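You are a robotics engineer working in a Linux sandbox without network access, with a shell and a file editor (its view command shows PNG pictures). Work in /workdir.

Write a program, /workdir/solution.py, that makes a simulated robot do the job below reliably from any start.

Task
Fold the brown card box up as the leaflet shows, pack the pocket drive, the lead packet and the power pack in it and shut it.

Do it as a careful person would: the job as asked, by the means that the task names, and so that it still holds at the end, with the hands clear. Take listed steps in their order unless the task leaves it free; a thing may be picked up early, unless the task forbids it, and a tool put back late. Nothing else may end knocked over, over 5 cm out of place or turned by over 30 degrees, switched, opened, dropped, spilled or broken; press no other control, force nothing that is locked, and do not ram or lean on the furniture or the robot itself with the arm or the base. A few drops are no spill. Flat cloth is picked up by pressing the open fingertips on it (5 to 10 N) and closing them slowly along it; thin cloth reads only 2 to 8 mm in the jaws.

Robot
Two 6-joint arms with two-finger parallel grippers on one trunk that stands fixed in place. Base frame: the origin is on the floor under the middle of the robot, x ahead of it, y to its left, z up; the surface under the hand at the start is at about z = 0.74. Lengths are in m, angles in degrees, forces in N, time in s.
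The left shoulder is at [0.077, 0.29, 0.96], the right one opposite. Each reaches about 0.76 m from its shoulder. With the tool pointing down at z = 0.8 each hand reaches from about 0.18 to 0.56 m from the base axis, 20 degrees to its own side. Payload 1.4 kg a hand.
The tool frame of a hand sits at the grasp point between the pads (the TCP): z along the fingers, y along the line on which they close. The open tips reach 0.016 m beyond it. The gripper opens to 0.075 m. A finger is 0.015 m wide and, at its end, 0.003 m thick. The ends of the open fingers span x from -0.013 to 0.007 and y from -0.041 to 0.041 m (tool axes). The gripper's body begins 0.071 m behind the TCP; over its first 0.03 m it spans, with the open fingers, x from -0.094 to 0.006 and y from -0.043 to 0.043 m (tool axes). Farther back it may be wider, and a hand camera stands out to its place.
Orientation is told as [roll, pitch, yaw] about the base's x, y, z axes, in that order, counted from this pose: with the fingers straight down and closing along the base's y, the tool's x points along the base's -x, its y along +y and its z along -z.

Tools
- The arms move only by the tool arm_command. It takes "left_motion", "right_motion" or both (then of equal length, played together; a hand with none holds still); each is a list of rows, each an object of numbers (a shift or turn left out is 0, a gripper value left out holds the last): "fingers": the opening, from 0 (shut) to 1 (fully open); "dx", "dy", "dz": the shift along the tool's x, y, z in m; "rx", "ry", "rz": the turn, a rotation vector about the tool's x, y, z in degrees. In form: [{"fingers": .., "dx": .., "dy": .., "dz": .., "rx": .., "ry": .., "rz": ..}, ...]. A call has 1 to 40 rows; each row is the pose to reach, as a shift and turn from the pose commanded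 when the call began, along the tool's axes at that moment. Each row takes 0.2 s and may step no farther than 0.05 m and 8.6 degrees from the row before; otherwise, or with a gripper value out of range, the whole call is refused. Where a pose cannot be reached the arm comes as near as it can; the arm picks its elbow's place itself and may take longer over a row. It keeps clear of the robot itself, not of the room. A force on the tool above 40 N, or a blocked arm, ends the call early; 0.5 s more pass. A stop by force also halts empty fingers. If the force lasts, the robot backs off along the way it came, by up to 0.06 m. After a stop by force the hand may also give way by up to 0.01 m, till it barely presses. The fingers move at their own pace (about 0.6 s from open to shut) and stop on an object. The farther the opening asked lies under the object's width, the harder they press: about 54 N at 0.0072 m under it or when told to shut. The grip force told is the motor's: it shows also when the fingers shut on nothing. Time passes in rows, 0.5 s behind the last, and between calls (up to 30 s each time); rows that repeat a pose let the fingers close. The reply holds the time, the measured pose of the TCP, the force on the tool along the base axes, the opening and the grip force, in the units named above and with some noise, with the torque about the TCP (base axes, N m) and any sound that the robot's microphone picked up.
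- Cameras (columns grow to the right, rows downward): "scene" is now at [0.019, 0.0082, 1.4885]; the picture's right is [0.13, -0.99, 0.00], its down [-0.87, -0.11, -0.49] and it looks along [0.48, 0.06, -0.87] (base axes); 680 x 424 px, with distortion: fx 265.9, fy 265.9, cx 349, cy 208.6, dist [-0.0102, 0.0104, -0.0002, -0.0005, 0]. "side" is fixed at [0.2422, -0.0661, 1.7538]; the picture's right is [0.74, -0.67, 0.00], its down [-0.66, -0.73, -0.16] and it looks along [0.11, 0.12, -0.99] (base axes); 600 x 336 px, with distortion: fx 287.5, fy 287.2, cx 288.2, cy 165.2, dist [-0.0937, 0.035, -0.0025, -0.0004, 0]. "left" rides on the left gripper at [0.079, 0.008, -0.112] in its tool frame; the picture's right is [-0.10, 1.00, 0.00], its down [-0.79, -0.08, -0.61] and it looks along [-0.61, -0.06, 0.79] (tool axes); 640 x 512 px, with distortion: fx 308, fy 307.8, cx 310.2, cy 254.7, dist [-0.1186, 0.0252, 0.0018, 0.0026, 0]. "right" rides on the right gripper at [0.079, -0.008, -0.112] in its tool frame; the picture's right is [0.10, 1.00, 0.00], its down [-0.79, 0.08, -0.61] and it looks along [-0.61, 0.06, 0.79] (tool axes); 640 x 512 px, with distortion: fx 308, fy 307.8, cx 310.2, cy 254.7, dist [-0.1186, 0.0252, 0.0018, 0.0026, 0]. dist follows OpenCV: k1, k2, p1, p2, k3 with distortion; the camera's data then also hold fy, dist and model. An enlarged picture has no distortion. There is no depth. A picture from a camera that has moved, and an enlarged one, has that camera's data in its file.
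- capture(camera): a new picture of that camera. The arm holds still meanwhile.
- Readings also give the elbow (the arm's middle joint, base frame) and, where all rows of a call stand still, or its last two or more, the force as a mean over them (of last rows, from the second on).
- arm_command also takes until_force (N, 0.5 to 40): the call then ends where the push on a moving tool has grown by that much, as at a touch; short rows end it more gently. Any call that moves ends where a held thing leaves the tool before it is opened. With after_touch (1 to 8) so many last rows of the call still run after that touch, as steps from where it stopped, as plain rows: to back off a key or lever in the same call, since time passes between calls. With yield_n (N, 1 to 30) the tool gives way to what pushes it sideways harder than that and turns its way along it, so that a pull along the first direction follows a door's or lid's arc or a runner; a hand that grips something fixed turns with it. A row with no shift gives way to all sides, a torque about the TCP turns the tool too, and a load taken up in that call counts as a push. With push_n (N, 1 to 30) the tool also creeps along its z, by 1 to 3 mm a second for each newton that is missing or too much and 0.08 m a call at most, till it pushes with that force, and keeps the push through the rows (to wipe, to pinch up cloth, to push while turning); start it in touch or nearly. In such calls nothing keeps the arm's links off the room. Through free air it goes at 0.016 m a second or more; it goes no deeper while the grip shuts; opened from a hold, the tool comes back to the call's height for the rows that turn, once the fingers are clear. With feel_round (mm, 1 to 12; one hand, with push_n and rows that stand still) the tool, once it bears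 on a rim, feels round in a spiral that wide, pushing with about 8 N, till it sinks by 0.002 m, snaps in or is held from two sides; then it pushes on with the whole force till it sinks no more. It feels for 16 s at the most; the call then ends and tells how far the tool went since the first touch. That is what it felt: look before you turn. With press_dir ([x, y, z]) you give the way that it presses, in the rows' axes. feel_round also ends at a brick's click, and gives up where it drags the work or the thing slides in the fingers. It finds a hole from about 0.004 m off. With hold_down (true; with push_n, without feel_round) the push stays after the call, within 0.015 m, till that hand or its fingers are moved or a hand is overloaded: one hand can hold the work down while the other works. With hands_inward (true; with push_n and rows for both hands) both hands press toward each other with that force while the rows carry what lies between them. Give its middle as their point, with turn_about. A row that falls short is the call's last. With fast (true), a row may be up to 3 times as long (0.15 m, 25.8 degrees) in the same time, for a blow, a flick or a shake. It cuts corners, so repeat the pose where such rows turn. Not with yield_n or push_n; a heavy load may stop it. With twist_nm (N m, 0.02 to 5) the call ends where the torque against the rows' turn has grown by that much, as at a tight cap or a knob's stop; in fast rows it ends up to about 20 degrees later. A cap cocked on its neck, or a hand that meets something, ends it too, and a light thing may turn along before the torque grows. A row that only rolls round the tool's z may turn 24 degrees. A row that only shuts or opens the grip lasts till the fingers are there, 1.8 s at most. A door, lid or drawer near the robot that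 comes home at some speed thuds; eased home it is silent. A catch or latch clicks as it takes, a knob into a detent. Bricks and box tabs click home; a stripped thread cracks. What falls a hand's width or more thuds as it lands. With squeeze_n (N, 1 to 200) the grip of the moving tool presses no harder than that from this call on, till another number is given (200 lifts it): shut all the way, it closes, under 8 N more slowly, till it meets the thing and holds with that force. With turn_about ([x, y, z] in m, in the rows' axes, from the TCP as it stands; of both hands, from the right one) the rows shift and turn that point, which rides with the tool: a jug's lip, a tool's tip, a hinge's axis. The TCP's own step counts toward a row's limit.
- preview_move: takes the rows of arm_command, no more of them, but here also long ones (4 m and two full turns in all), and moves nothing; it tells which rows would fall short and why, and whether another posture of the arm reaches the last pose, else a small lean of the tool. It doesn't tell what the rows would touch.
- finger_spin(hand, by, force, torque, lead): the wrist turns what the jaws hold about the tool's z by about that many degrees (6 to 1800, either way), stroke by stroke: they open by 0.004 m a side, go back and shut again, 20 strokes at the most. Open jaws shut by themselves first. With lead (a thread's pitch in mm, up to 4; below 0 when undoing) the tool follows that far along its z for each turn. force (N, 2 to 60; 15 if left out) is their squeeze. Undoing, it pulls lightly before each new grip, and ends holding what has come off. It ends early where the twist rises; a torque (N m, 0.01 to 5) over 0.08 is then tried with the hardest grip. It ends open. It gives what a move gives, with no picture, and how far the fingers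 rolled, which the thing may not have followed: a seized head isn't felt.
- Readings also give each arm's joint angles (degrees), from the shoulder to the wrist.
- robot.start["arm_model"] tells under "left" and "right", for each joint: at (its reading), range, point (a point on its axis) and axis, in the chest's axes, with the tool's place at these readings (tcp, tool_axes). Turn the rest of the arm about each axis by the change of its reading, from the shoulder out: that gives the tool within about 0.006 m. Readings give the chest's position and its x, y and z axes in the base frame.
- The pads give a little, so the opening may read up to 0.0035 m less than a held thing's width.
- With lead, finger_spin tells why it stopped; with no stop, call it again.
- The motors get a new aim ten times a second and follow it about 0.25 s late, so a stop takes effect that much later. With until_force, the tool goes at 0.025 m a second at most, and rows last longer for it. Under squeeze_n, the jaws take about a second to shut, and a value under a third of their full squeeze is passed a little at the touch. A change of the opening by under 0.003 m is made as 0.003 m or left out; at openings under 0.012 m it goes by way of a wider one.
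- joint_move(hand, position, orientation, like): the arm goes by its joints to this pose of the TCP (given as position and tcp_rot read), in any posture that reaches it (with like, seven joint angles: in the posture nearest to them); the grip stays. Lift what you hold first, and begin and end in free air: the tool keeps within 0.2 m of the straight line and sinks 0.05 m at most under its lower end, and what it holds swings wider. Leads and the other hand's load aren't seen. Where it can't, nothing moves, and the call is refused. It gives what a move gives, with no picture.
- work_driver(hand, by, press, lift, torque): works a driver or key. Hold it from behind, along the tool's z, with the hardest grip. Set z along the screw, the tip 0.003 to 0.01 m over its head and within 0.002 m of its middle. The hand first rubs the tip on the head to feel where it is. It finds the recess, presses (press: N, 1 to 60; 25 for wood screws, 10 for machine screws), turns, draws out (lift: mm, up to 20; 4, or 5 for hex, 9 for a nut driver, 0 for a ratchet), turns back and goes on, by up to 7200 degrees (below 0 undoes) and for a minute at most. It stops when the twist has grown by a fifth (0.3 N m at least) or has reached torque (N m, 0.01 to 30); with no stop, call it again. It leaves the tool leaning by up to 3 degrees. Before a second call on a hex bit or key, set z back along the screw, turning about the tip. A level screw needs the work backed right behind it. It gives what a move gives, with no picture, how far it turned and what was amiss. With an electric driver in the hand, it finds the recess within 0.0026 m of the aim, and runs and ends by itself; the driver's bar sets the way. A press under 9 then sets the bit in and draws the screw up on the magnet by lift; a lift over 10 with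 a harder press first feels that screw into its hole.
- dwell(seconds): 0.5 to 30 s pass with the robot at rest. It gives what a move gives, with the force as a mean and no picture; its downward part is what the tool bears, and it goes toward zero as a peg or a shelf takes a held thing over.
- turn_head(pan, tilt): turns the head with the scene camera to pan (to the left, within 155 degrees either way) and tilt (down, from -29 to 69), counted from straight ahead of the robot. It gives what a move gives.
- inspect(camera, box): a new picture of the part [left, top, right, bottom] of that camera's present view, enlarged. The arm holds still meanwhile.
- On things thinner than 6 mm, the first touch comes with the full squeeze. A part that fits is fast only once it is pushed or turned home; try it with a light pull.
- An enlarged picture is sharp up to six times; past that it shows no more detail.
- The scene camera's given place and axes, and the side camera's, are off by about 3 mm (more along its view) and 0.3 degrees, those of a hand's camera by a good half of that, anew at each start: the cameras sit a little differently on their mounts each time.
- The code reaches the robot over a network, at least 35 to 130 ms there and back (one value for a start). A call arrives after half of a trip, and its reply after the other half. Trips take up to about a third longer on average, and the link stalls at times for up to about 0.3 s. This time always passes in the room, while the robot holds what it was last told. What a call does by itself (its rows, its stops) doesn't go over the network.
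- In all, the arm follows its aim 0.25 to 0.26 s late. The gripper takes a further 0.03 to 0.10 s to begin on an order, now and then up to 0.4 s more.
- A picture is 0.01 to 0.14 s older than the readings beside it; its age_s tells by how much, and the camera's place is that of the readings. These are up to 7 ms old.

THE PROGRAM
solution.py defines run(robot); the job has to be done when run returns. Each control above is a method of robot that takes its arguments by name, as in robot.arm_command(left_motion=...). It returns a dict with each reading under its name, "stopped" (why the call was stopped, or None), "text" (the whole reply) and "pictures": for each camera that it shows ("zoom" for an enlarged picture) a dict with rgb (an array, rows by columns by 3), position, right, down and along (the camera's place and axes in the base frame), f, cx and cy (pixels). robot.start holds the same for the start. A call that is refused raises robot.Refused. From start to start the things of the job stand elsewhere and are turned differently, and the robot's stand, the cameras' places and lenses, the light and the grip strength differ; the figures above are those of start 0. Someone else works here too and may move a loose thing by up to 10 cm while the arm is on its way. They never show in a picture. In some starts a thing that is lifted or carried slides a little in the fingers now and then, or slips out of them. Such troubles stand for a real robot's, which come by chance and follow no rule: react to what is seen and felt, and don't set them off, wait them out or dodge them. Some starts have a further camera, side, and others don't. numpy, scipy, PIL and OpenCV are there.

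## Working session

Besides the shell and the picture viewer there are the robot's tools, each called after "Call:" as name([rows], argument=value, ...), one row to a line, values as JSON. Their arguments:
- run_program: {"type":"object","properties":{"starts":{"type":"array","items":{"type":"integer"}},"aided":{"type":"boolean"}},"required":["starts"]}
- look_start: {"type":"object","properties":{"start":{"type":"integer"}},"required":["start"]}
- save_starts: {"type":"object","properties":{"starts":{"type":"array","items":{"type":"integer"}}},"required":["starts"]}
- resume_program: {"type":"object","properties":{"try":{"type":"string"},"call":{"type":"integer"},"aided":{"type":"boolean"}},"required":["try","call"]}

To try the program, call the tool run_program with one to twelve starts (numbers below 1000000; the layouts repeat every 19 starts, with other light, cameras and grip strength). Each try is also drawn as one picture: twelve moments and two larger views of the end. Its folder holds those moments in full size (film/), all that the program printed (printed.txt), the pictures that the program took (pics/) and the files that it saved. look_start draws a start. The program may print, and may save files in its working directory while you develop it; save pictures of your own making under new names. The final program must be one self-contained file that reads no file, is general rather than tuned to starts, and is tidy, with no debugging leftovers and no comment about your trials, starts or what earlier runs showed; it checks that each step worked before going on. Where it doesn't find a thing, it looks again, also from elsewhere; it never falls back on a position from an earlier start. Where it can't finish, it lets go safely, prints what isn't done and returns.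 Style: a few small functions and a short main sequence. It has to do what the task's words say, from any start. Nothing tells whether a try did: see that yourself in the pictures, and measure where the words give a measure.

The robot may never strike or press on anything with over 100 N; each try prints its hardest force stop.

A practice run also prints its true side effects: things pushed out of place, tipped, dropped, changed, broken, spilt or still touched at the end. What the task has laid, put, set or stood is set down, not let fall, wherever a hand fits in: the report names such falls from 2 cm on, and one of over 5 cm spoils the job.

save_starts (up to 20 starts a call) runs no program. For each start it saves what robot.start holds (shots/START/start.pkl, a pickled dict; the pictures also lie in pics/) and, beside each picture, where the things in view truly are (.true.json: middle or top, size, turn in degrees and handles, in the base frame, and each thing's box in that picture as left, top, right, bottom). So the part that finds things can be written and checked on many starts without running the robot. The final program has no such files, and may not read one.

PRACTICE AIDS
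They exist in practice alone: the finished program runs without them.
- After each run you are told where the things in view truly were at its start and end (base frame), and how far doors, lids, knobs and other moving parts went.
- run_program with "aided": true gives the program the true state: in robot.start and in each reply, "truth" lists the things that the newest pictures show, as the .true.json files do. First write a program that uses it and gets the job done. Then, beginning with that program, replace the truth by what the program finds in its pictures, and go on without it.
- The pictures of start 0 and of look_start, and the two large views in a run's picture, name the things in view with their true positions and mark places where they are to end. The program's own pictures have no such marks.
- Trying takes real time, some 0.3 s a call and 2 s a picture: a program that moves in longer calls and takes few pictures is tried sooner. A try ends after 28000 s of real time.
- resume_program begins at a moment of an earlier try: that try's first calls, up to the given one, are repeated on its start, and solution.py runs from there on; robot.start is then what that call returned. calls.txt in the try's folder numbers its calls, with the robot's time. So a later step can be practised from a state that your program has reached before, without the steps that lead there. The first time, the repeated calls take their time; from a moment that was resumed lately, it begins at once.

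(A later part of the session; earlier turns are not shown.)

Call:
run_program(starts=[60,61,62,63,64,65,66,67,68,69])

```text
start 60: the program ran to its end; ended at 975 s after 403 calls; force stops 0; side effects: none; picture: runs/079_start60/film.png
truly, at the start (base frame, m): brown card box middle [0.48, -0.101, 0.741], turned -102.0 degrees; pocket drive middle [0.373, -0.311, 0.748], turned -56.0 degrees; brown card box inside top [0.481, -0.101, 0.743], turned -102.0 degrees; lead packet middle [0.541, -0.316, 0.751], turned -178.0 degrees; power pack middle [0.539, 0.113, 0.753], turned -101.0 degrees; brown card box inner wall middle [0.338, -0.07, 0.741], turned to 0.0 degrees (shut 90.0, open 0.0); brown card box wall top middle [0.362, -0.075, 0.741], turned to -0.0 degrees (shut 90.0, open 0.0); brown card box left front ear middle [0.409, 0.035, 0.741], turned to -0.0 degrees (shut 90.0, open 0.0); brown card box right front ear middle [0.359, -0.195, 0.741], turned to -0.0 degrees (shut 90.0, open 0.0); brown card box front wall middle [0.386, -0.08, 0.741], turned to -0.0 degrees (shut 90.0, open 0.0); brown card box right side middle [0.455, -0.216, 0.741], turned to 0.0 degrees (shut 90.0, open 0.0); blue usb plug middle [0.35, 0.228, 0.744], turned -90.0 degrees; brown card box left side middle [0.505, 0.015, 0.741], turned to 0.0 degrees (shut 90.0, open 0.0); red usb plug middle [0.35, 0.27, 0.744], turned -90.0 degrees; brown card box right back ear middle [0.548, -0.236, 0.741], turned to 0.0 degrees (shut 90.0, open 0.0); blue usb lead middle [0.505, 0.215, 0.743]
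truly, at the end (base frame, m): brown card box middle [0.391, -0.102, 0.741], turned -42.0 degrees; pocket drive middle [0.434, -0.128, 0.751], turned 48.0 degrees; brown card box inside top [0.392, -0.101, 0.743], turned -42.0 degrees; lead packet middle [0.356, -0.057, 0.754], turned -132.0 degrees; power pack middle [0.388, -0.095, 0.756], turned -133.0 degrees; brown card box wall top middle [0.344, -0.156, 0.785], turned to 90.0 degrees (shut 90.0, open 0.0); red usb plug middle [0.35, 0.27, 0.744], turned -90.0 degrees; blue usb plug middle [0.35, 0.228, 0.744], turned -90.0 degrees; brown card box right front ear middle [0.396, -0.202, 0.763], turned to 89.5 degrees (shut 90.0, open 0.0); brown card box front wall middle [0.342, -0.158, 0.763], turned to 89.3 degrees (shut 90.0, open 0.0); brown card box inner wall middle [0.347, -0.153, 0.763], turned to 89.0 degrees (shut 90.0, open 0.0); brown card box lid flap middle [0.35, -0.149, 0.763], turned to 85.4 degrees (shut 90.0, open 0.0); usb hub middle [0.423, 0.4, 0.764], turned -90.0 degrees; brown card box left front ear middle [0.292, -0.109, 0.763], turned to 89.5 degrees (shut 90.0, open 0.0); brown card box lid middle [0.396, -0.097, 0.783], turned to 94.2 degrees (shut 90.0, open 0.0); brown card box right lid wing middle [0.464, -0.161, 0.766], turned to 87.5 degrees (shut 90.0, open 0.0)
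truly, parts that move: brown card box inner wall turns from 90 (shut) to 0 (open) degrees: 0 at the start, 0 to 109.5 on the way, 89 at the end; brown card box wall top turns from 90 (shut) to 0 (open) degrees: -0 at the start, -0 to 98.1 on the way, 90 at the end; brown card box left front ear turns from 90 (shut) to 0 (open) degrees: -0 at the start, -0 to 152.9 on the way, 89.5 at the end; brown card box right front ear turns from 90 (shut) to 0 (open) degrees: -0 at the start, -16.4 to 134 on the way, 89.5 at the end; brown card box front wall turns from 90 (shut) to 0 (open) degrees: -0 at the start, -0 to 90.3 on the way, 89.3 at the end; brown card box right side turns from 90 (shut) to 0 (open) degrees: 0 at the start, 0 to 141.9 on the way, 89.7 at the end; brown card box left side turns from 90 (shut) to 0 (open) degrees: 0 at the start, -11.5 to 92.2 on the way, 89.3 at the end; brown card box right back ear turns from 90 (shut) to 0 (open) degrees: 0 at the start, -16.3 to 150.5 on the way, 90.1 at the end
RESULT True  clicks 1 ['the power pack has moved']

start 61: the program ran to its end; ended at 976 s after 387 calls; force stops 0; side effects: none; picture: runs/079_start61/film.png
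truly, at the start (base frame, m): brown card box middle [0.384, -0.019, 0.741], turned -116.0 degrees; pocket drive middle [0.323, -0.254, 0.748], turned 142.0 degrees; brown card box inside top [0.386, -0.02, 0.743], turned -116.0 degrees; lead packet middle [0.544, -0.293, 0.751], turned 152.0 degrees; power pack middle [0.31, 0.201, 0.753], turned 44.0 degrees; brown card box left front ear middle [0.349, 0.13, 0.741], turned to -0.0 degrees (shut 90.0, open 0.0); brown card box wall top middle [0.276, 0.035, 0.741], turned to -0.0 degrees (shut 90.0, open 0.0); brown card box front wall middle [0.298, 0.024, 0.741], turned to -0.0 degrees (shut 90.0, open 0.0); brown card box inner wall middle [0.254, 0.045, 0.741], turned to 0.0 degrees (shut 90.0, open 0.0); brown card box left side middle [0.436, 0.087, 0.741], turned to 0.0 degrees (shut 90.0, open 0.0); blue usb lead middle [0.405, 0.265, 0.743]; blue usb plug middle [0.25, 0.278, 0.744], turned -90.0 degrees; brown card box right side middle [0.332, -0.125, 0.741], turned to 0.0 degrees (shut 90.0, open 0.0); brown card box right front ear middle [0.244, -0.081, 0.741], turned to -0.0 degrees (shut 90.0, open 0.0); brown card box left back ear middle [0.522, 0.045, 0.741], turned to 0.0 degrees (shut 90.0, open 0.0); red usb lead middle [0.405, 0.307, 0.743]
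truly, at the end (base frame, m): brown card box middle [0.385, -0.046, 0.741], turned -42.0 degrees; pocket drive middle [0.43, -0.07, 0.751], turned -132.0 degrees; brown card box inside top [0.386, -0.045, 0.743], turned -42.0 degrees; lead packet middle [0.349, -0.001, 0.754], turned -131.0 degrees; power pack middle [0.384, -0.038, 0.756], turned 47.0 degrees; blue usb plug middle [0.25, 0.278, 0.744], turned -90.0 degrees; red usb plug middle [0.25, 0.32, 0.744], turned -90.0 degrees; brown card box wall top middle [0.338, -0.099, 0.785], turned to 87.5 degrees (shut 90.0, open 0.0); brown card box right front ear middle [0.39, -0.145, 0.763], turned to 89.5 degrees (shut 90.0, open 0.0); blue usb lead middle [0.405, 0.265, 0.743]; red usb lead middle [0.405, 0.307, 0.743]; usb hub middle [0.323, 0.45, 0.764], turned -90.0 degrees; brown card box front wall middle [0.336, -0.101, 0.763], turned to 89.3 degrees (shut 90.0, open 0.0); brown card box inner wall middle [0.34, -0.096, 0.764], turned to 91.5 degrees (shut 90.0, open 0.0); brown card box lid flap middle [0.343, -0.093, 0.761], turned to 84.2 degrees (shut 90.0, open 0.0); drive bank middle [0.462, 0.45, 0.785], turned -90.0 degrees
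truly, parts that move: brown card box left front ear turns from 90 (shut) to 0 (open) degrees: -0 at the start, -0 to 156.2 on the way, 89.5 at the end; brown card box wall top turns from 90 (shut) to 0 (open) degrees: -0 at the start, -0 to 87.6 on the way, 87.5 at the end; brown card box front wall turns from 90 (shut) to 0 (open) degrees: -0 at the start, -0 to 90.6 on the way, 89.3 at the end; brown card box inner wall turns from 90 (shut) to 0 (open) degrees: 0 at the start, 0 to 111.3 on the way, 91.5 at the end; brown card box left side turns from 90 (shut) to 0 (open) degrees: 0 at the start, -7.3 to 92.2 on the way, 89.6 at the end; brown card box right side turns from 90 (shut) to 0 (open) degrees: 0 at the start, 0 to 142.1 on the way, 89.7 at the end; brown card box right front ear turns from 90 (shut) to 0 (open) degrees: -0 at the start, -17.1 to 134 on the way, 89.5 at the end; brown card box left back ear turns from 90 (shut) to 0 (open) degrees: 0 at the start, 0 to 163.4 on the way, 90.7 at the end
RESULT True  clicks 1 ['a hand was stopped: row 2 (row 2: the arm would meet the othe']

start 62: the program ran to its end; ended at 1036 s after 431 calls; force stops 0; side effects: none; picture: runs/079_start62/film.png
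truly, at the start (base frame, m): brown card box middle [0.39, -0.028, 0.741], turned -98.0 degrees; pocket drive middle [0.297, -0.254, 0.748], turned 151.0 degrees; brown card box inside top [0.392, -0.028, 0.743], turned -98.0 degrees; lead packet middle [0.495, -0.249, 0.751], turned 161.0 degrees; power pack middle [0.561, 0.122, 0.753], turned 55.0 degrees; brown card box wall top middle [0.271, -0.011, 0.741], turned to -0.0 degrees (shut 90.0, open 0.0); brown card box inner wall middle [0.247, -0.007, 0.741], turned to 0.0 degrees (shut 90.0, open 0.0); brown card box front wall middle [0.296, -0.014, 0.741], turned to -0.0 degrees (shut 90.0, open 0.0); brown card box left front ear middle [0.311, 0.103, 0.741], turned to -0.0 degrees (shut 90.0, open 0.0); brown card box left side middle [0.408, 0.089, 0.741], turned to 0.0 degrees (shut 90.0, open 0.0); brown card box right front ear middle [0.277, -0.131, 0.741], turned to -0.0 degrees (shut 90.0, open 0.0); brown card box right side middle [0.373, -0.145, 0.741], turned to 0.0 degrees (shut 90.0, open 0.0); blue usb plug middle [0.25, 0.278, 0.744], turned -90.0 degrees; brown card box right back ear middle [0.468, -0.158, 0.741], turned to 0.0 degrees (shut 90.0, open 0.0); brown card box left back ear middle [0.502, 0.075, 0.741], turned to 0.0 degrees (shut 90.0, open 0.0); brown card box back wall middle [0.485, -0.042, 0.741], turned to -0.0 degrees (shut 90.0, open 0.0)
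truly, at the end (base frame, m): brown card box middle [0.384, -0.058, 0.741], turned -40.0 degrees; pocket drive middle [0.433, -0.078, 0.751], turned -130.0 degrees; brown card box inside top [0.385, -0.057, 0.743], turned -40.0 degrees; lead packet middle [0.35, -0.009, 0.754], turned -131.0 degrees; power pack middle [0.382, -0.051, 0.756], turned 49.0 degrees; blue usb plug middle [0.25, 0.278, 0.744], turned -90.0 degrees; red usb plug middle [0.25, 0.32, 0.744], turned -90.0 degrees; brown card box wall top middle [0.338, -0.112, 0.785], turned to 89.5 degrees (shut 90.0, open 0.0); blue usb lead middle [0.405, 0.265, 0.743]; brown card box right front ear middle [0.391, -0.157, 0.763], turned to 89.5 degrees (shut 90.0, open 0.0); red usb lead middle [0.405, 0.307, 0.743]; brown card box front wall middle [0.336, -0.114, 0.763], turned to 89.3 degrees (shut 90.0, open 0.0); brown card box inner wall middle [0.34, -0.109, 0.763], turned to 90.1 degrees (shut 90.0, open 0.0); usb hub middle [0.323, 0.45, 0.764], turned -90.0 degrees; brown card box lid flap middle [0.343, -0.106, 0.761], turned to 84.2 degrees (shut 90.0, open 0.0); brown card box left front ear middle [0.285, -0.067, 0.763], turned to 89.5 degrees (shut 90.0, open 0.0)
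truly, parts that move: brown card box wall top turns from 90 (shut) to 0 (open) degrees: -0 at the start, -0 to 90.5 on the way, 89.5 at the end; brown card box inner wall turns from 90 (shut) to 0 (open) degrees: 0 at the start, 0 to 109.9 on the way, 90.1 at the end; brown card box front wall turns from 90 (shut) to 0 (open) degrees: -0 at the start, -0 to 90.6 on the way, 89.3 at the end; brown card box left front ear turns from 90 (shut) to 0 (open) degrees: -0 at the start, -0 to 152.9 on the way, 89.5 at the end; brown card box left side turns from 90 (shut) to 0 (open) degrees: 0 at the start, -6.2 to 92.3 on the way, 89.5 at the end; brown card box right front ear turns from 90 (shut) to 0 (open) degrees: -0 at the start, -18.2 to 132.5 on the way, 89.5 at the end; brown card box right side turns from 90 (shut) to 0 (open) degrees: 0 at the start, 0 to 142.5 on the way, 89.9 at the end; brown card box right back ear turns from 90 (shut) to 0 (open) degrees: 0 at the start, -18.1 to 149.7 on the way, 90.1 at the end
RESULT True  clicks 1 ['the lead packet has moved', 'the pocket drive is not in the fingers']

start 63: the program ran to its end; ended at 949 s after 392 calls; force stops 0; side effects: none; picture: runs/079_start63/film.png
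truly, at the start (base frame, m): brown card box middle [0.307, 0.045, 0.741], turned -101.0 degrees; pocket drive middle [0.267, -0.172, 0.748], turned -70.0 degrees; brown card box inside top [0.308, 0.045, 0.743], turned -101.0 degrees; lead packet middle [0.569, -0.171, 0.751], turned 143.0 degrees; power pack middle [0.44, 0.293, 0.753], turned -90.0 degrees; brown card box right side middle [0.284, -0.071, 0.741], turned to 0.0 degrees (shut 90.0, open 0.0); brown card box right back ear middle [0.377, -0.089, 0.741], turned to 0.0 degrees (shut 90.0, open 0.0); brown card box right front ear middle [0.188, -0.051, 0.741], turned to -0.0 degrees (shut 90.0, open 0.0); brown card box left side middle [0.33, 0.161, 0.741], turned to 0.0 degrees (shut 90.0, open 0.0); brown card box right lid wing middle [0.471, -0.098, 0.741], turned to 0.0 degrees (shut 90.0, open 0.0); brown card box left front ear middle [0.234, 0.18, 0.741], turned to -0.0 degrees (shut 90.0, open 0.0); brown card box front wall middle [0.213, 0.064, 0.741], turned to -0.0 degrees (shut 90.0, open 0.0); brown card box left back ear middle [0.423, 0.142, 0.741], turned to 0.0 degrees (shut 90.0, open 0.0); brown card box back wall middle [0.401, 0.027, 0.741], turned to -0.0 degrees (shut 90.0, open 0.0); brown card box wall top middle [0.188, 0.069, 0.741], turned to -0.0 degrees (shut 90.0, open 0.0); brown card box inner wall middle [0.164, 0.074, 0.741], turned to 0.0 degrees (shut 90.0, open 0.0)
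truly, at the end (base frame, m): brown card box middle [0.383, -0.009, 0.741], turned -42.0 degrees; pocket drive middle [0.425, -0.036, 0.751], turned 48.0 degrees; brown card box inside top [0.384, -0.008, 0.743], turned -42.0 degrees; lead packet middle [0.35, 0.039, 0.754], turned -132.0 degrees; power pack middle [0.383, -0.003, 0.756], turned 48.0 degrees; blue usb lead middle [0.355, 0.365, 0.743]; blue usb plug middle [0.2, 0.378, 0.744], turned -90.0 degrees; red usb lead middle [0.355, 0.407, 0.743]; brown card box wall top middle [0.335, -0.062, 0.784], turned to 91.6 degrees (shut 90.0, open 0.0); brown card box right front ear middle [0.387, -0.108, 0.763], turned to 89.5 degrees (shut 90.0, open 0.0); red usb plug middle [0.2, 0.42, 0.744], turned -90.0 degrees; brown card box left back ear middle [0.376, 0.092, 0.763], turned to 89.4 degrees (shut 90.0, open 0.0); brown card box front wall middle [0.333, -0.065, 0.763], turned to 89.3 degrees (shut 90.0, open 0.0); brown card box left lid wing middle [0.317, 0.056, 0.766], turned to 87.4 degrees (shut 90.0, open 0.0); brown card box inner wall middle [0.338, -0.059, 0.763], turned to 87.5 degrees (shut 90.0, open 0.0); brown card box left side middle [0.311, 0.055, 0.763], turned to 89.4 degrees (shut 90.0, open 0.0)
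truly, parts that move: brown card box right side turns from 90 (shut) to 0 (open) degrees: 0 at the start, 0 to 143.4 on the way, 90.1 at the end; brown card box right back ear turns from 90 (shut) to 0 (open) degrees: 0 at the start, -20.6 to 152.3 on the way, 90.1 at the end; brown card box right front ear turns from 90 (shut) to 0 (open) degrees: -0 at the start, -20.6 to 135.2 on the way, 89.5 at the end; brown card box left side turns from 90 (shut) to 0 (open) degrees: 0 at the start, -7.3 to 92.3 on the way, 89.4 at the end; brown card box right lid wing turns from 90 (shut) to 0 (open) degrees: 0 at the start, 0 to 150.1 on the way, 87.6 at the end; brown card box left front ear turns from 90 (shut) to 0 (open) degrees: -0 at the start, -0 to 156 on the way, 89.5 at the end; brown card box front wall turns from 90 (shut) to 0 (open) degrees: -0 at the start, -0 to 90.3 on the way, 89.3 at the end; brown card box left back ear turns from 90 (shut) to 0 (open) degrees: 0 at the start, 0 to 161.6 on the way, 89.4 at the end
RESULT True  clicks 1 []

start 64: the program ran to its end; ended at 976 s after 401 calls; force stops 0; side effects: none; picture: runs/079_start64/film.png
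truly, at the start (base frame, m): brown card box middle [0.429, -0.025, 0.741], turned -69.0 degrees; pocket drive middle [0.4, -0.261, 0.748], turned -93.0 degrees; brown card box inside top [0.431, -0.024, 0.743], turned -69.0 degrees; lead packet middle [0.604, -0.241, 0.751], turned -12.0 degrees; power pack middle [0.528, 0.193, 0.753], turned 78.0 degrees; brown card box left front ear middle [0.296, 0.051, 0.741], turned to -0.0 degrees (shut 90.0, open 0.0); brown card box left side middle [0.387, 0.086, 0.741], turned to 0.0 degrees (shut 90.0, open 0.0); brown card box front wall middle [0.34, -0.059, 0.741], turned to -0.0 degrees (shut 90.0, open 0.0); brown card box wall top middle [0.316, -0.067, 0.741], turned to -0.0 degrees (shut 90.0, open 0.0); brown card box left back ear middle [0.477, 0.119, 0.741], turned to 0.0 degrees (shut 90.0, open 0.0); brown card box inner wall middle [0.294, -0.076, 0.741], turned to 0.0 degrees (shut 90.0, open 0.0); brown card box right front ear middle [0.379, -0.17, 0.741], turned to -0.0 degrees (shut 90.0, open 0.0); blue usb plug middle [0.3, 0.278, 0.744], turned -90.0 degrees; blue usb lead middle [0.455, 0.265, 0.743]; red usb plug middle [0.3, 0.32, 0.744], turned -90.0 degrees; brown card box back wall middle [0.519, 0.009, 0.741], turned to -0.0 degrees (shut 90.0, open 0.0)
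truly, at the end (base frame, m): brown card box middle [0.386, -0.048, 0.741], turned -42.0 degrees; pocket drive middle [0.429, -0.075, 0.751], turned -131.0 degrees; brown card box inside top [0.387, -0.047, 0.743], turned -42.0 degrees; lead packet middle [0.349, -0.004, 0.754], turned 46.0 degrees; power pack middle [0.385, -0.042, 0.756], turned 48.0 degrees; blue usb plug middle [0.3, 0.278, 0.744], turned -90.0 degrees; red usb plug middle [0.3, 0.32, 0.744], turned -90.0 degrees; brown card box wall top middle [0.338, -0.101, 0.785], turned to 89.4 degrees (shut 90.0, open 0.0); brown card box right front ear middle [0.39, -0.148, 0.763], turned to 89.5 degrees (shut 90.0, open 0.0); usb hub middle [0.373, 0.45, 0.764], turned -90.0 degrees; brown card box front wall middle [0.336, -0.104, 0.763], turned to 89.3 degrees (shut 90.0, open 0.0); brown card box inner wall middle [0.341, -0.098, 0.763], turned to 89.7 degrees (shut 90.0, open 0.0); blue usb lead middle [0.455, 0.265, 0.743]; brown card box lid flap middle [0.344, -0.095, 0.765], turned to 85.8 degrees (shut 90.0, open 0.0); red usb lead middle [0.455, 0.307, 0.743]; brown card box left front ear middle [0.286, -0.054, 0.763], turned to 89.5 degrees (shut 90.0, open 0.0)
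truly, parts that move: brown card box left front ear turns from 90 (shut) to 0 (open) degrees: -0 at the start, -0 to 155.2 on the way, 89.5 at the end; brown card box left side turns from 90 (shut) to 0 (open) degrees: 0 at the start, -13.8 to 92.3 on the way, 89.2 at the end; brown card box front wall turns from 90 (shut) to 0 (open) degrees: -0 at the start, -0 to 90.6 on the way, 89.3 at the end; brown card box wall top turns from 90 (shut) to 0 (open) degrees: -0 at the start, -0 to 98 on the way, 89.4 at the end; brown card box left back ear turns from 90 (shut) to 0 (open) degrees: 0 at the start, 0 to 161.4 on the way, 90.4 at the end; brown card box inner wall turns from 90 (shut) to 0 (open) degrees: 0 at the start, 0 to 110.1 on the way, 89.7 at the end; brown card box right front ear turns from 90 (shut) to 0 (open) degrees: -0 at the start, -25.6 to 136.4 on the way, 89.5 at the end; brown card box back wall turns from 90 (shut) to 0 (open) degrees: -0 at the start, -1 to 90.6 on the way, 90.6 at the end
RESULT True  clicks 1 ['the power pack is not in the fingers']

start 65: the program ran to its end; ended at 989 s after 395 calls; force stops 0; side effects: none; picture: runs/079_start65/film.png
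truly, at the start (base frame, m): brown card box middle [0.309, 0.044, 0.741], turned -100.0 degrees; pocket drive middle [0.259, -0.159, 0.748], turned 73.0 degrees; brown card box inside top [0.311, 0.044, 0.743], turned -100.0 degrees; lead packet middle [0.39, -0.148, 0.751], turned 44.0 degrees; power pack middle [0.381, 0.279, 0.753], turned 152.0 degrees; brown card box right side middle [0.289, -0.073, 0.741], turned to 0.0 degrees (shut 90.0, open 0.0); brown card box right back ear middle [0.383, -0.089, 0.741], turned to -0.0 degrees (shut 90.0, open 0.0); brown card box right front ear middle [0.192, -0.056, 0.741], turned to -0.0 degrees (shut 90.0, open 0.0); brown card box left side middle [0.329, 0.16, 0.741], turned to 0.0 degrees (shut 90.0, open 0.0); brown card box back wall middle [0.403, 0.028, 0.741], turned to -0.0 degrees (shut 90.0, open 0.0); brown card box right lid wing middle [0.477, -0.095, 0.741], turned to 0.0 degrees (shut 90.0, open 0.0); brown card box left front ear middle [0.233, 0.177, 0.741], turned to -0.0 degrees (shut 90.0, open 0.0); brown card box front wall middle [0.215, 0.06, 0.741], turned to -0.0 degrees (shut 90.0, open 0.0); brown card box left back ear middle [0.423, 0.144, 0.741], turned to 0.0 degrees (shut 90.0, open 0.0); brown card box wall top middle [0.19, 0.065, 0.741], turned to -0.0 degrees (shut 90.0, open 0.0); brown card box inner wall middle [0.166, 0.069, 0.741], turned to 0.0 degrees (shut 90.0, open 0.0)
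truly, at the end (base frame, m): brown card box middle [0.384, -0.01, 0.741], turned -42.0 degrees; pocket drive middle [0.428, -0.036, 0.751], turned 49.0 degrees; brown card box inside top [0.385, -0.009, 0.743], turned -42.0 degrees; lead packet middle [0.347, 0.034, 0.754], turned 49.0 degrees; power pack middle [0.383, -0.005, 0.756], turned -131.0 degrees; blue usb lead middle [0.355, 0.365, 0.743]; blue usb plug middle [0.2, 0.378, 0.744], turned -90.0 degrees; red usb lead middle [0.355, 0.407, 0.743]; brown card box right front ear middle [0.387, -0.11, 0.763], turned to 89.5 degrees (shut 90.0, open 0.0); brown card box wall top middle [0.336, -0.063, 0.785], turned to 89.1 degrees (shut 90.0, open 0.0); red usb plug middle [0.2, 0.42, 0.744], turned -90.0 degrees; brown card box left back ear middle [0.378, 0.091, 0.763], turned to 89.5 degrees (shut 90.0, open 0.0); brown card box front wall middle [0.334, -0.065, 0.763], turned to 89.3 degrees (shut 90.0, open 0.0); brown card box left lid wing middle [0.317, 0.054, 0.767], turned to 87.4 degrees (shut 90.0, open 0.0); brown card box inner wall middle [0.338, -0.06, 0.764], turned to 89.9 degrees (shut 90.0, open 0.0); brown card box lid flap middle [0.341, -0.057, 0.765], turned to 87.8 degrees (shut 90.0, open 0.0)
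truly, parts that move: brown card box right side turns from 90 (shut) to 0 (open) degrees: 0 at the start, 0 to 142.1 on the way, 89.4 at the end; brown card box right back ear turns from 90 (shut) to 0 (open) degrees: -0 at the start, -17 to 152.9 on the way, 90.1 at the end; brown card box right front ear turns from 90 (shut) to 0 (open) degrees: -0 at the start, -17 to 134.6 on the way, 89.5 at the end; brown card box left side turns from 90 (shut) to 0 (open) degrees: 0 at the start, -8.9 to 92.1 on the way, 89.1 at the end; brown card box back wall turns from 90 (shut) to 0 (open) degrees: -0 at the start, -0.9 to 90.6 on the way, 90.6 at the end; brown card box right lid wing turns from 90 (shut) to 0 (open) degrees: 0 at the start, 0 to 147.8 on the way, 87.4 at the end; brown card box left front ear turns from 90 (shut) to 0 (open) degrees: -0 at the start, -0 to 155.5 on the way, 89.5 at the end; brown card box front wall turns from 90 (shut) to 0 (open) degrees: -0 at the start, -0 to 90.6 on the way, 89.3 at the end
RESULT True  clicks 1 []

start 66: the program ran to its end; ended at 965 s after 389 calls; force stops 0; side effects: none; picture: runs/079_start66/film.png
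truly, at the start (base frame, m): brown card box middle [0.342, -0.055, 0.741], turned -105.0 degrees; pocket drive middle [0.334, -0.317, 0.748], turned -153.0 degrees; brown card box inside top [0.344, -0.055, 0.743], turned -105.0 degrees; lead packet middle [0.471, -0.325, 0.751], turned 11.0 degrees; power pack middle [0.466, 0.149, 0.753], turned -114.0 degrees; brown card box left front ear middle [0.279, 0.085, 0.741], turned to -0.0 degrees (shut 90.0, open 0.0); brown card box front wall middle [0.25, -0.03, 0.741], turned to -0.0 degrees (shut 90.0, open 0.0); brown card box wall top middle [0.226, -0.023, 0.741], turned to -0.0 degrees (shut 90.0, open 0.0); brown card box inner wall middle [0.202, -0.017, 0.741], turned to 0.0 degrees (shut 90.0, open 0.0); brown card box left side middle [0.374, 0.059, 0.741], turned to 0.0 degrees (shut 90.0, open 0.0); brown card box right back ear middle [0.403, -0.194, 0.741], turned to 0.0 degrees (shut 90.0, open 0.0); brown card box right side middle [0.311, -0.169, 0.741], turned to 0.0 degrees (shut 90.0, open 0.0); brown card box right lid wing middle [0.496, -0.209, 0.741], turned to 0.0 degrees (shut 90.0, open 0.0); brown card box right front ear middle [0.217, -0.143, 0.741], turned to -0.0 degrees (shut 90.0, open 0.0); blue usb plug middle [0.2, 0.228, 0.744], turned -90.0 degrees; blue usb lead middle [0.355, 0.215, 0.743]
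truly, at the end (base frame, m): brown card box middle [0.382, -0.102, 0.741], turned -42.0 degrees; pocket drive middle [0.427, -0.125, 0.751], turned -130.0 degrees; brown card box inside top [0.384, -0.1, 0.743], turned -42.0 degrees; lead packet middle [0.348, -0.056, 0.754], turned 47.0 degrees; power pack middle [0.379, -0.095, 0.756], turned -130.0 degrees; brown card box wall top middle [0.335, -0.155, 0.785], turned to 89.0 degrees (shut 90.0, open 0.0); red usb lead middle [0.355, 0.257, 0.743]; usb hub middle [0.273, 0.4, 0.764], turned -90.0 degrees; brown card box right front ear middle [0.387, -0.201, 0.763], turned to 89.5 degrees (shut 90.0, open 0.0); brown card box front wall middle [0.333, -0.157, 0.763], turned to 89.3 degrees (shut 90.0, open 0.0); blue usb lead middle [0.355, 0.215, 0.743]; brown card box inner wall middle [0.338, -0.152, 0.764], turned to 90.1 degrees (shut 90.0, open 0.0); red usb plug middle [0.2, 0.27, 0.744], turned -90.0 degrees; brown card box lid flap middle [0.341, -0.149, 0.765], turned to 85.8 degrees (shut 90.0, open 0.0); drive bank middle [0.412, 0.4, 0.785], turned -90.0 degrees; blue usb plug middle [0.2, 0.228, 0.744], turned -90.0 degrees
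truly, parts that move: brown card box left front ear turns from 90 (shut) to 0 (open) degrees: -0 at the start, -0 to 157.9 on the way, 89.5 at the end; brown card box front wall turns from 90 (shut) to 0 (open) degrees: -0 at the start, -0 to 90.6 on the way, 89.3 at the end; brown card box wall top turns from 90 (shut) to 0 (open) degrees: -0 at the start, -0 to 89 on the way, 89 at the end; brown card box inner wall turns from 90 (shut) to 0 (open) degrees: 0 at the start, 0 to 110.4 on the way, 90.1 at the end; brown card box left side turns from 90 (shut) to 0 (open) degrees: 0 at the start, -10.5 to 92.3 on the way, 89.2 at the end; brown card box right back ear turns from 90 (shut) to 0 (open) degrees: 0 at the start, -22.4 to 149.6 on the way, 90.1 at the end; brown card box right side turns from 90 (shut) to 0 (open) degrees: 0 at the start, 0 to 144.1 on the way, 90.1 at the end; brown card box right lid wing turns from 90 (shut) to 0 (open) degrees: 0 at the start, 0 to 152.6 on the way, 88.4 at the end
RESULT True  clicks 1 []

start 67: the program ran to its end; ended at 990 s after 413 calls; force stops 1, the hardest at 55 N; side effects: none; picture: runs/079_start67/film.png
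truly, at the start (base frame, m): brown card box middle [0.404, -0.036, 0.741], turned -99.0 degrees; pocket drive middle [0.446, -0.271, 0.748], turned 13.0 degrees; brown card box inside top [0.406, -0.036, 0.743], turned -99.0 degrees; lead packet middle [0.593, -0.271, 0.751], turned 115.0 degrees; power pack middle [0.457, 0.172, 0.753], turned 177.0 degrees; brown card box inner wall middle [0.261, -0.013, 0.741], turned to 0.0 degrees (shut 90.0, open 0.0); brown card box wall top middle [0.285, -0.017, 0.741], turned to -0.0 degrees (shut 90.0, open 0.0); brown card box front wall middle [0.31, -0.021, 0.741], turned to -0.0 degrees (shut 90.0, open 0.0); brown card box left front ear middle [0.326, 0.096, 0.741], turned to -0.0 degrees (shut 90.0, open 0.0); brown card box left side middle [0.423, 0.081, 0.741], turned to 0.0 degrees (shut 90.0, open 0.0); brown card box right front ear middle [0.289, -0.137, 0.741], turned to -0.0 degrees (shut 90.0, open 0.0); brown card box right side middle [0.386, -0.152, 0.741], turned to 0.0 degrees (shut 90.0, open 0.0); blue usb plug middle [0.3, 0.278, 0.744], turned -90.0 degrees; brown card box left back ear middle [0.517, 0.066, 0.741], turned to 0.0 degrees (shut 90.0, open 0.0); brown card box back wall middle [0.499, -0.051, 0.741], turned to -0.0 degrees (shut 90.0, open 0.0); red usb plug middle [0.3, 0.32, 0.744], turned -90.0 degrees
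truly, at the end (base frame, m): brown card box middle [0.385, -0.051, 0.741], turned -42.0 degrees; pocket drive middle [0.429, -0.076, 0.751], turned 48.0 degrees; brown card box inside top [0.386, -0.05, 0.743], turned -42.0 degrees; lead packet middle [0.348, -0.006, 0.754], turned -132.0 degrees; power pack middle [0.384, -0.043, 0.756], turned -132.0 degrees; blue usb plug middle [0.3, 0.278, 0.744], turned -90.0 degrees; red usb plug middle [0.3, 0.32, 0.744], turned -90.0 degrees; brown card box wall top middle [0.338, -0.104, 0.785], turned to 88.6 degrees (shut 90.0, open 0.0); brown card box right front ear middle [0.389, -0.15, 0.763], turned to 89.5 degrees (shut 90.0, open 0.0); brown card box front wall middle [0.335, -0.106, 0.763], turned to 89.3 degrees (shut 90.0, open 0.0); brown card box inner wall middle [0.34, -0.101, 0.764], turned to 90.5 degrees (shut 90.0, open 0.0); usb hub middle [0.373, 0.45, 0.764], turned -90.0 degrees; brown card box lid flap middle [0.343, -0.098, 0.764], turned to 86.5 degrees (shut 90.0, open 0.0); blue usb lead middle [0.455, 0.265, 0.743]; red usb lead middle [0.455, 0.307, 0.743]; brown card box left front ear middle [0.286, -0.057, 0.763], turned to 89.5 degrees (shut 90.0, open 0.0)
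truly, parts that move: brown card box inner wall turns from 90 (shut) to 0 (open) degrees: 0 at the start, 0 to 110.2 on the way, 90.5 at the end; brown card box wall top turns from 90 (shut) to 0 (open) degrees: -0 at the start, -0 to 88.6 on the way, 88.6 at the end; brown card box front wall turns from 90 (shut) to 0 (open) degrees: -0 at the start, -0 to 90.6 on the way, 89.3 at the end; brown card box left front ear turns from 90 (shut) to 0 (open) degrees: -0 at the start, -0 to 154.8 on the way, 89.5 at the end; brown card box left side turns from 90 (shut) to 0 (open) degrees: 0 at the start, -6.1 to 92.3 on the way, 89.2 at the end; brown card box right front ear turns from 90 (shut) to 0 (open) degrees: -0 at the start, -17.9 to 136.1 on the way, 89.5 at the end; brown card box right side turns from 90 (shut) to 0 (open) degrees: 0 at the start, 0 to 142.4 on the way, 89.9 at the end; brown card box left back ear turns from 90 (shut) to 0 (open) degrees: 0 at the start, 0 to 162.1 on the way, 90.4 at the end
RESULT True  clicks 1 ['a hand was stopped: stopped in row 23 (right hand): the force', 'the power pack is not in the fingers']

start 68: the program ran to its end; ended at 973 s after 399 calls; force stops 0; side effects: none; picture: runs/079_start68/film.png
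truly, at the start (base frame, m): brown card box middle [0.336, -0.066, 0.741], turned -71.0 degrees; pocket drive middle [0.392, -0.264, 0.748], turned 155.0 degrees; brown card box inside top [0.338, -0.065, 0.743], turned -71.0 degrees; lead packet middle [0.59, -0.226, 0.751], turned 131.0 degrees; power pack middle [0.328, 0.149, 0.753], turned 16.0 degrees; brown card box left side middle [0.298, 0.046, 0.741], turned to 0.0 degrees (shut 90.0, open 0.0); brown card box left back ear middle [0.388, 0.077, 0.741], turned to 0.0 degrees (shut 90.0, open 0.0); brown card box left front ear middle [0.205, 0.014, 0.741], turned to -0.0 degrees (shut 90.0, open 0.0); brown card box right front ear middle [0.282, -0.209, 0.741], turned to -0.0 degrees (shut 90.0, open 0.0); brown card box back wall middle [0.427, -0.035, 0.741], turned to -0.0 degrees (shut 90.0, open 0.0); brown card box front wall middle [0.246, -0.097, 0.741], turned to -0.0 degrees (shut 90.0, open 0.0); brown card box left lid wing middle [0.48, 0.098, 0.741], turned to 0.0 degrees (shut 90.0, open 0.0); brown card box wall top middle [0.222, -0.105, 0.741], turned to -0.0 degrees (shut 90.0, open 0.0); brown card box right side middle [0.375, -0.178, 0.741], turned to 0.0 degrees (shut 90.0, open 0.0); brown card box inner wall middle [0.199, -0.113, 0.741], turned to -0.0 degrees (shut 90.0, open 0.0); blue usb lead middle [0.405, 0.265, 0.743]
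truly, at the end (base frame, m): brown card box middle [0.384, -0.051, 0.741], turned -42.0 degrees; pocket drive middle [0.428, -0.078, 0.751], turned -131.0 degrees; brown card box inside top [0.385, -0.05, 0.743], turned -42.0 degrees; lead packet middle [0.35, -0.005, 0.754], turned -133.0 degrees; power pack middle [0.384, -0.045, 0.756], turned 49.0 degrees; blue usb plug middle [0.25, 0.278, 0.744], turned -90.0 degrees; red usb plug middle [0.25, 0.32, 0.744], turned -90.0 degrees; blue usb lead middle [0.405, 0.265, 0.743]; red usb lead middle [0.405, 0.307, 0.743]; brown card box wall top middle [0.337, -0.104, 0.785], turned to 89.2 degrees (shut 90.0, open 0.0); brown card box right front ear middle [0.389, -0.15, 0.763], turned to 89.5 degrees (shut 90.0, open 0.0); usb hub middle [0.323, 0.45, 0.764], turned -90.0 degrees; brown card box front wall middle [0.335, -0.107, 0.763], turned to 89.3 degrees (shut 90.0, open 0.0); brown card box inner wall middle [0.34, -0.102, 0.764], turned to 89.8 degrees (shut 90.0, open 0.0); brown card box lid flap middle [0.343, -0.098, 0.765], turned to 85.8 degrees (shut 90.0, open 0.0); drive bank middle [0.462, 0.45, 0.785], turned -90.0 degrees
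truly, parts that move: brown card box left side turns from 90 (shut) to 0 (open) degrees: 0 at the start, -10.4 to 92.2 on the way, 89.2 at the end; brown card box left back ear turns from 90 (shut) to 0 (open) degrees: 0 at the start, 0 to 162.5 on the way, 90.4 at the end; brown card box left front ear turns from 90 (shut) to 0 (open) degrees: -0 at the start, -0 to 156.6 on the way, 89.5 at the end; brown card box right front ear turns from 90 (shut) to 0 (open) degrees: -0 at the start, -23.4 to 136.6 on the way, 89.5 at the end; brown card box back wall turns from 90 (shut) to 0 (open) degrees: -0 at the start, -0.9 to 90.6 on the way, 90.6 at the end; brown card box front wall turns from 90 (shut) to 0 (open) degrees: -0 at the start, -0 to 90.6 on the way, 89.3 at the end; brown card box left lid wing turns from 90 (shut) to 0 (open) degrees: 0 at the start, 0 to 147.8 on the way, 87.4 at the end; brown card box wall top turns from 90 (shut) to 0 (open) degrees: -0 at the start, -0 to 91.4 on the way, 89.2 at the end
RESULT True  clicks 1 ['the pocket drive is not in the fingers']

start 69: the program ran to its end; ended at 1004 s after 397 calls; force stops 0; side effects: none; picture: runs/079_start69/film.png
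truly, at the start (base frame, m): brown card box middle [0.329, 0.049, 0.741], turned -72.0 degrees; pocket drive middle [0.26, -0.175, 0.748], turned -33.0 degrees; brown card box inside top [0.33, 0.05, 0.743], turned -72.0 degrees; lead packet middle [0.534, -0.116, 0.751], turned -37.0 degrees; power pack middle [0.423, 0.257, 0.753], turned 178.0 degrees; brown card box left side middle [0.292, 0.161, 0.741], turned to 0.0 degrees (shut 90.0, open 0.0); brown card box right front ear middle [0.273, -0.094, 0.741], turned to -0.0 degrees (shut 90.0, open 0.0); brown card box right side middle [0.366, -0.063, 0.741], turned to 0.0 degrees (shut 90.0, open 0.0); brown card box left back ear middle [0.382, 0.191, 0.741], turned to 0.0 degrees (shut 90.0, open 0.0); brown card box left front ear middle [0.199, 0.13, 0.741], turned to -0.0 degrees (shut 90.0, open 0.0); brown card box back wall middle [0.42, 0.079, 0.741], turned to -0.0 degrees (shut 90.0, open 0.0); brown card box front wall middle [0.238, 0.019, 0.741], turned to -0.0 degrees (shut 90.0, open 0.0); brown card box wall top middle [0.214, 0.011, 0.741], turned to -0.0 degrees (shut 90.0, open 0.0); brown card box right back ear middle [0.456, -0.033, 0.741], turned to 0.0 degrees (shut 90.0, open 0.0); brown card box inner wall middle [0.191, 0.004, 0.741], turned to 0.0 degrees (shut 90.0, open 0.0); brown card box left lid wing middle [0.474, 0.211, 0.741], turned to 0.0 degrees (shut 90.0, open 0.0)
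truly, at the end (base frame, m): brown card box middle [0.383, -0.008, 0.741], turned -42.0 degrees; pocket drive middle [0.426, -0.035, 0.751], turned 47.0 degrees; brown card box inside top [0.384, -0.007, 0.743], turned -42.0 degrees; lead packet middle [0.348, 0.037, 0.754], turned 46.0 degrees; power pack middle [0.383, -0.002, 0.756], turned -132.0 degrees; blue usb lead middle [0.355, 0.365, 0.743]; blue usb plug middle [0.2, 0.378, 0.744], turned -90.0 degrees; red usb lead middle [0.355, 0.407, 0.743]; red usb plug middle [0.2, 0.42, 0.744], turned -90.0 degrees; brown card box left back ear middle [0.377, 0.093, 0.763], turned to 89.3 degrees (shut 90.0, open 0.0); brown card box right front ear middle [0.388, -0.108, 0.763], turned to 89.5 degrees (shut 90.0, open 0.0); brown card box wall top middle [0.336, -0.061, 0.785], turned to 89.3 degrees (shut 90.0, open 0.0); brown card box left lid wing middle [0.318, 0.057, 0.765], turned to 88.1 degrees (shut 90.0, open 0.0); brown card box left side middle [0.311, 0.056, 0.763], turned to 89.5 degrees (shut 90.0, open 0.0); brown card box front wall middle [0.334, -0.064, 0.763], turned to 89.3 degrees (shut 90.0, open 0.0); brown card box inner wall middle [0.339, -0.058, 0.763], turned to 89.7 degrees (shut 90.0, open 0.0)
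truly, parts that move: brown card box left side turns from 90 (shut) to 0 (open) degrees: 0 at the start, -8 to 92.2 on the way, 89.5 at the end; brown card box right front ear turns from 90 (shut) to 0 (open) degrees: -0 at the start, -15.9 to 134.2 on the way, 89.5 at the end; brown card box right side turns from 90 (shut) to 0 (open) degrees: 0 at the start, 0 to 141.7 on the way, 89.6 at the end; brown card box left back ear turns from 90 (shut) to 0 (open) degrees: 0 at the start, 0 to 161.4 on the way, 89.3 at the end; brown card box left front ear turns from 90 (shut) to 0 (open) degrees: -0 at the start, -0 to 155.3 on the way, 89.5 at the end; brown card box back wall turns from 90 (shut) to 0 (open) degrees: -0 at the start, -0.9 to 90.6 on the way, 90.6 at the end; brown card box front wall turns from 90 (shut) to 0 (open) degrees: -0 at the start, -0 to 90 on the way, 89.3 at the end; brown card box wall top turns from 90 (shut) to 0 (open) degrees: -0 at the start, -0 to 98.1 on the way, 89.3 at the end
RESULT True  clicks 1 []
```

```bash
cd /workdir
cat > /tmp/ends.py <<'E'
import sys,glob,cv2,numpy as np
ims=[]
for d in sorted(glob.glob(f'runs/{sys.argv[1]}_start*'),key=lambda d:int(d.split('start')[1])):
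    p=sorted(glob.glob(d+'/pics/*zoom*.png') or glob.glob(d+'/pics/*.png'),key=lambda f:int(f.split('/')[-1].split('_')[0]))[-3:]
    row=[]
    for f in (p[0],p[2]):
        im=cv2.imread(f); h,w=im.shape[:2]; s=min(h,w); im=im[(h-s)//2:(h+s)//2,(w-s)//2:(w+s)//2]; row.append(cv2.resize(im,(300,300),interpolation=cv2.INTER_AREA))
    im=np.hstack(row); cv2.putText(im,d.split('start')[1],(5,22),0,0.7,(0,255,255),2); ims.append(im)
while len(ims)%3: ims.append(0*ims[0])
cv2.imwrite('/tmp/a.png',np.vstack([np.hstack(ims[i:i+3]) for i in range(0,len(ims),3)]))
E
python /tmp/ends.py 079
for s in 60 61 62 63 64 65 66 67 68 69; do echo "== $s $(grep -c STEP runs/079_start$s/log.txt) steps; retries: $(grep -E 'STEP .* [1-9] t=' runs/079_start$s/log.txt | cut -d' ' -f3- | tr '\n' ';')"; grep -E "^stop|ROUTE|^poor|thud" runs/079_start$s/log.txt | cut -c1-170; grep SEEN runs/079_start$s/log.txt | tail -1 | cut -c1-130; done
```

```text
== 60 20 steps; retries: 
403 SEEN 0.80 bw=86 flap=91 fw=90 iw=92 lbe=78 lfe=90 ls=90 lw=106 lid=95 rbe=80 rfe=90 rs=90 rw=88 wt=87 at [ 383.5 -101. ] 48.2
== 61 20 steps; retries: 
stop left row 3 (row 3: the arm would meet the other arm; short by 0.006 m and 0.0 degrees) [array([515.3,  37.6, 783.6])] [array([-71.8,  56.5, -40.5])] [[5.5, 2.3, -0.5
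stop left row 1 (row 1: the arm would meet the other arm; short by 0.009 m and 2.0 degrees) [array([515.3,  37.6, 783.6])] [array([-71.8,  56.5, -40.5])] [[6.1, 1.6, 0.2]
stop left row 2 (row 2: the arm would meet the other arm; short by 0.006 m and 1.0 degrees) [array([515.3,  37.6, 783.6])] [array([-71.8,  56.5, -40.5])] [[5.5, 2.1, -0.4
stop left row 2 (row 2: the arm would meet the other arm; short by 0.004 m and 1.0 degrees) [array([515.3,  37.6, 783.6])] [array([-71.8,  56.5, -40.5])] [[5.6, 2.1, 0.1]
stop left row 6 (row 6: the arm would meet the other arm; short by 0.015 m and 0.0 degrees) [array([496.4,  29.3, 784.2])] [array([-74.7,  55.4, -36.6])] [[0.6, 0.0, 0.0]
stop left row 2 (row 2: the arm would meet the other arm; short by 0.007 m and 1.0 degrees) [array([500. ,  33.9, 788.7])] [array([-74.3,  55.5, -37.4])] [[-1.7, 1.3, 0.1
stop left row 2 (row 2: the arm would meet the other arm; short by 0.005 m and 1.0 degrees) [array([502.9,  33.6, 791.2])] [array([-74. ,  55.6, -37.9])] [[-2.2, 1.0, 0.0
stop left row 4 (row 4: the arm would meet the other arm; short by 0.005 m and 1.0 degrees) [array([503.9,  36. , 788.9])] [array([-73.7,  55.8, -38. ])] [[2.1, -1.7, -1.
stop stopped in row 4 (left hand): the held thing left the tool; the commanded pose is now the measured one [] [] [[-0.7, -0.3, 1.6], [-1.6, 0.6, 1.4]]
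387 SEEN 0.81 bw=86 flap=95 fw=90 iw=92 lbe=89 lfe=90 ls=90 lw=106 lid=96 rbe=83 rfe=90 rs=90 rw=87 wt=87 at [385.  -48.3] 48.1
== 62 22 steps; retries: lead packet pack 1 t=845;pocket drive pack 1 t=910;
poor 0.59
stop stopped in row 12 (right hand): the held thing left the tool; the commanded pose is now the measured one [] [] [[-0.2, -0.1, -0.4], [-2.8, -0.2, -0.5]]
stop stopped in row 4 (left hand): the held thing left the tool; the commanded pose is now the measured one [] [] [[-1.2, -0.8, 1.4], [-1.1, 0.4, 1.1]]
431 SEEN 0.70 bw=88 flap=94 fw=90 iw=92 lbe=84 lfe=90 ls=90 lw=104 lid=93 rbe=85 rfe=90 rs=90 rw=92 wt=87 at [386.5 -49.7] 49.7
== 63 20 steps; retries: 
stop stopped in row 1 (right hand): the held thing left the tool; the commanded pose is now the measured one [] [] [[0.2, 0.2, 2.3], [0.7, -1.1, 1.9]]
392 SEEN 0.88 bw=85 flap=95 fw=90 iw=92 lbe=88 lfe=90 ls=90 lw=103 lid=96 rbe=81 rfe=90 rs=90 rw=86 wt=87 at [383.8 -11.6] 47.9
== 64 20 steps; retries: 
stop stopped in row 11 (left hand): the held thing left the tool; the commanded pose is now the measured one [] [] [[1.8, 0.1, -0.9], [0.0, -0.6, 0.5]]
401 SEEN 0.73 bw=88 flap=97 fw=90 iw=92 lbe=86 lfe=90 ls=90 lw=103 lid=92 rbe=86 rfe=90 rs=90 rw=95 wt=87 at [385.3 -49.1] 47.8
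== 65 20 steps; retries: 
395 SEEN 0.82 bw=87 flap=98 fw=90 iw=92 lbe=83 lfe=90 ls=90 lw=101 lid=93 rbe=80 rfe=90 rs=90 rw=88 wt=87 at [384.5 -12.4] 47.7
== 66 20 steps; retries: 
stop stopped in row 2 (right hand): the held thing left the tool; the commanded pose is now the measured one [] [] [[0.9, -0.4, 1.9], [-0.6, 0.0, -0.1]]
389 SEEN 0.85 bw=86 flap=92 fw=90 iw=92 lbe=82 lfe=90 ls=90 lw=107 lid=94 rbe=81 rfe=90 rs=90 rw=87 wt=87 at [384.2 -97.4] 48.2
== 67 22 steps; retries: back wall crease_back 1 t=583;power pack pack 1 t=898;
stop stopped in row 1 (right hand): the held thing left the tool; the commanded pose is now the measured one [] [] [[0.6, -0.3, 4.6], [2.3, 2.3, 0.6]]
stop stopped in row 5 (right hand): the held thing left the tool; the commanded pose is now the measured one [] [] [[-0.6, -0.1, 3.5], [-0.9, -0.7, 0.0]]
stop stopped in row 1 (right hand): the held thing left the tool; the commanded pose is now the measured one [] [] [[-0.3, 0.5, 2.4], [1.6, 0.2, 1.2]]
stop stopped in row 7 (right hand): the held thing left the tool; the commanded pose is now the measured one [] [] [[-1.6, 0.6, 2.4], [-1.3, 0.2, 0.4]]
stop stopped in row 23 (right hand): the force on the tool passed its limit at 55 N (the readings are from after the stop); the commanded pose is now the measured one [] 
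stop stopped in row 3 (left hand): the held thing left the tool; the commanded pose is now the measured one [] [] [[-1.5, 0.2, 1.1], [1.3, -0.1, -0.3]]
413 SEEN 0.82 bw=87 flap=93 fw=90 iw=92 lbe=83 lfe=90 ls=90 lw=85 lid=94 rbe=83 rfe=90 rs=90 rw=96 wt=87 at [385.6 -47.1] 47.8
== 68 20 steps; retries: 
stop stopped in row 5 (right hand): the held thing left the tool; the commanded pose is now the measured one [] [] [[-1.3, -0.5, -0.1], [1.4, 0.3, -0.4]]
399 SEEN 0.74 bw=87 flap=97 fw=90 iw=92 lbe=91 lfe=90 ls=90 lw=104 lid=93 rbe=86 rfe=90 rs=90 rw=94 wt=87 at [384.1 -46.5] 48.5
== 69 20 steps; retries: 
397 SEEN 0.84 bw=86 flap=96 fw=90 iw=92 lbe=89 lfe=90 ls=90 lw=94 lid=96 rbe=81 rfe=90 rs=90 rw=101 wt=87 at [384.3  -8.5] 48.0
```

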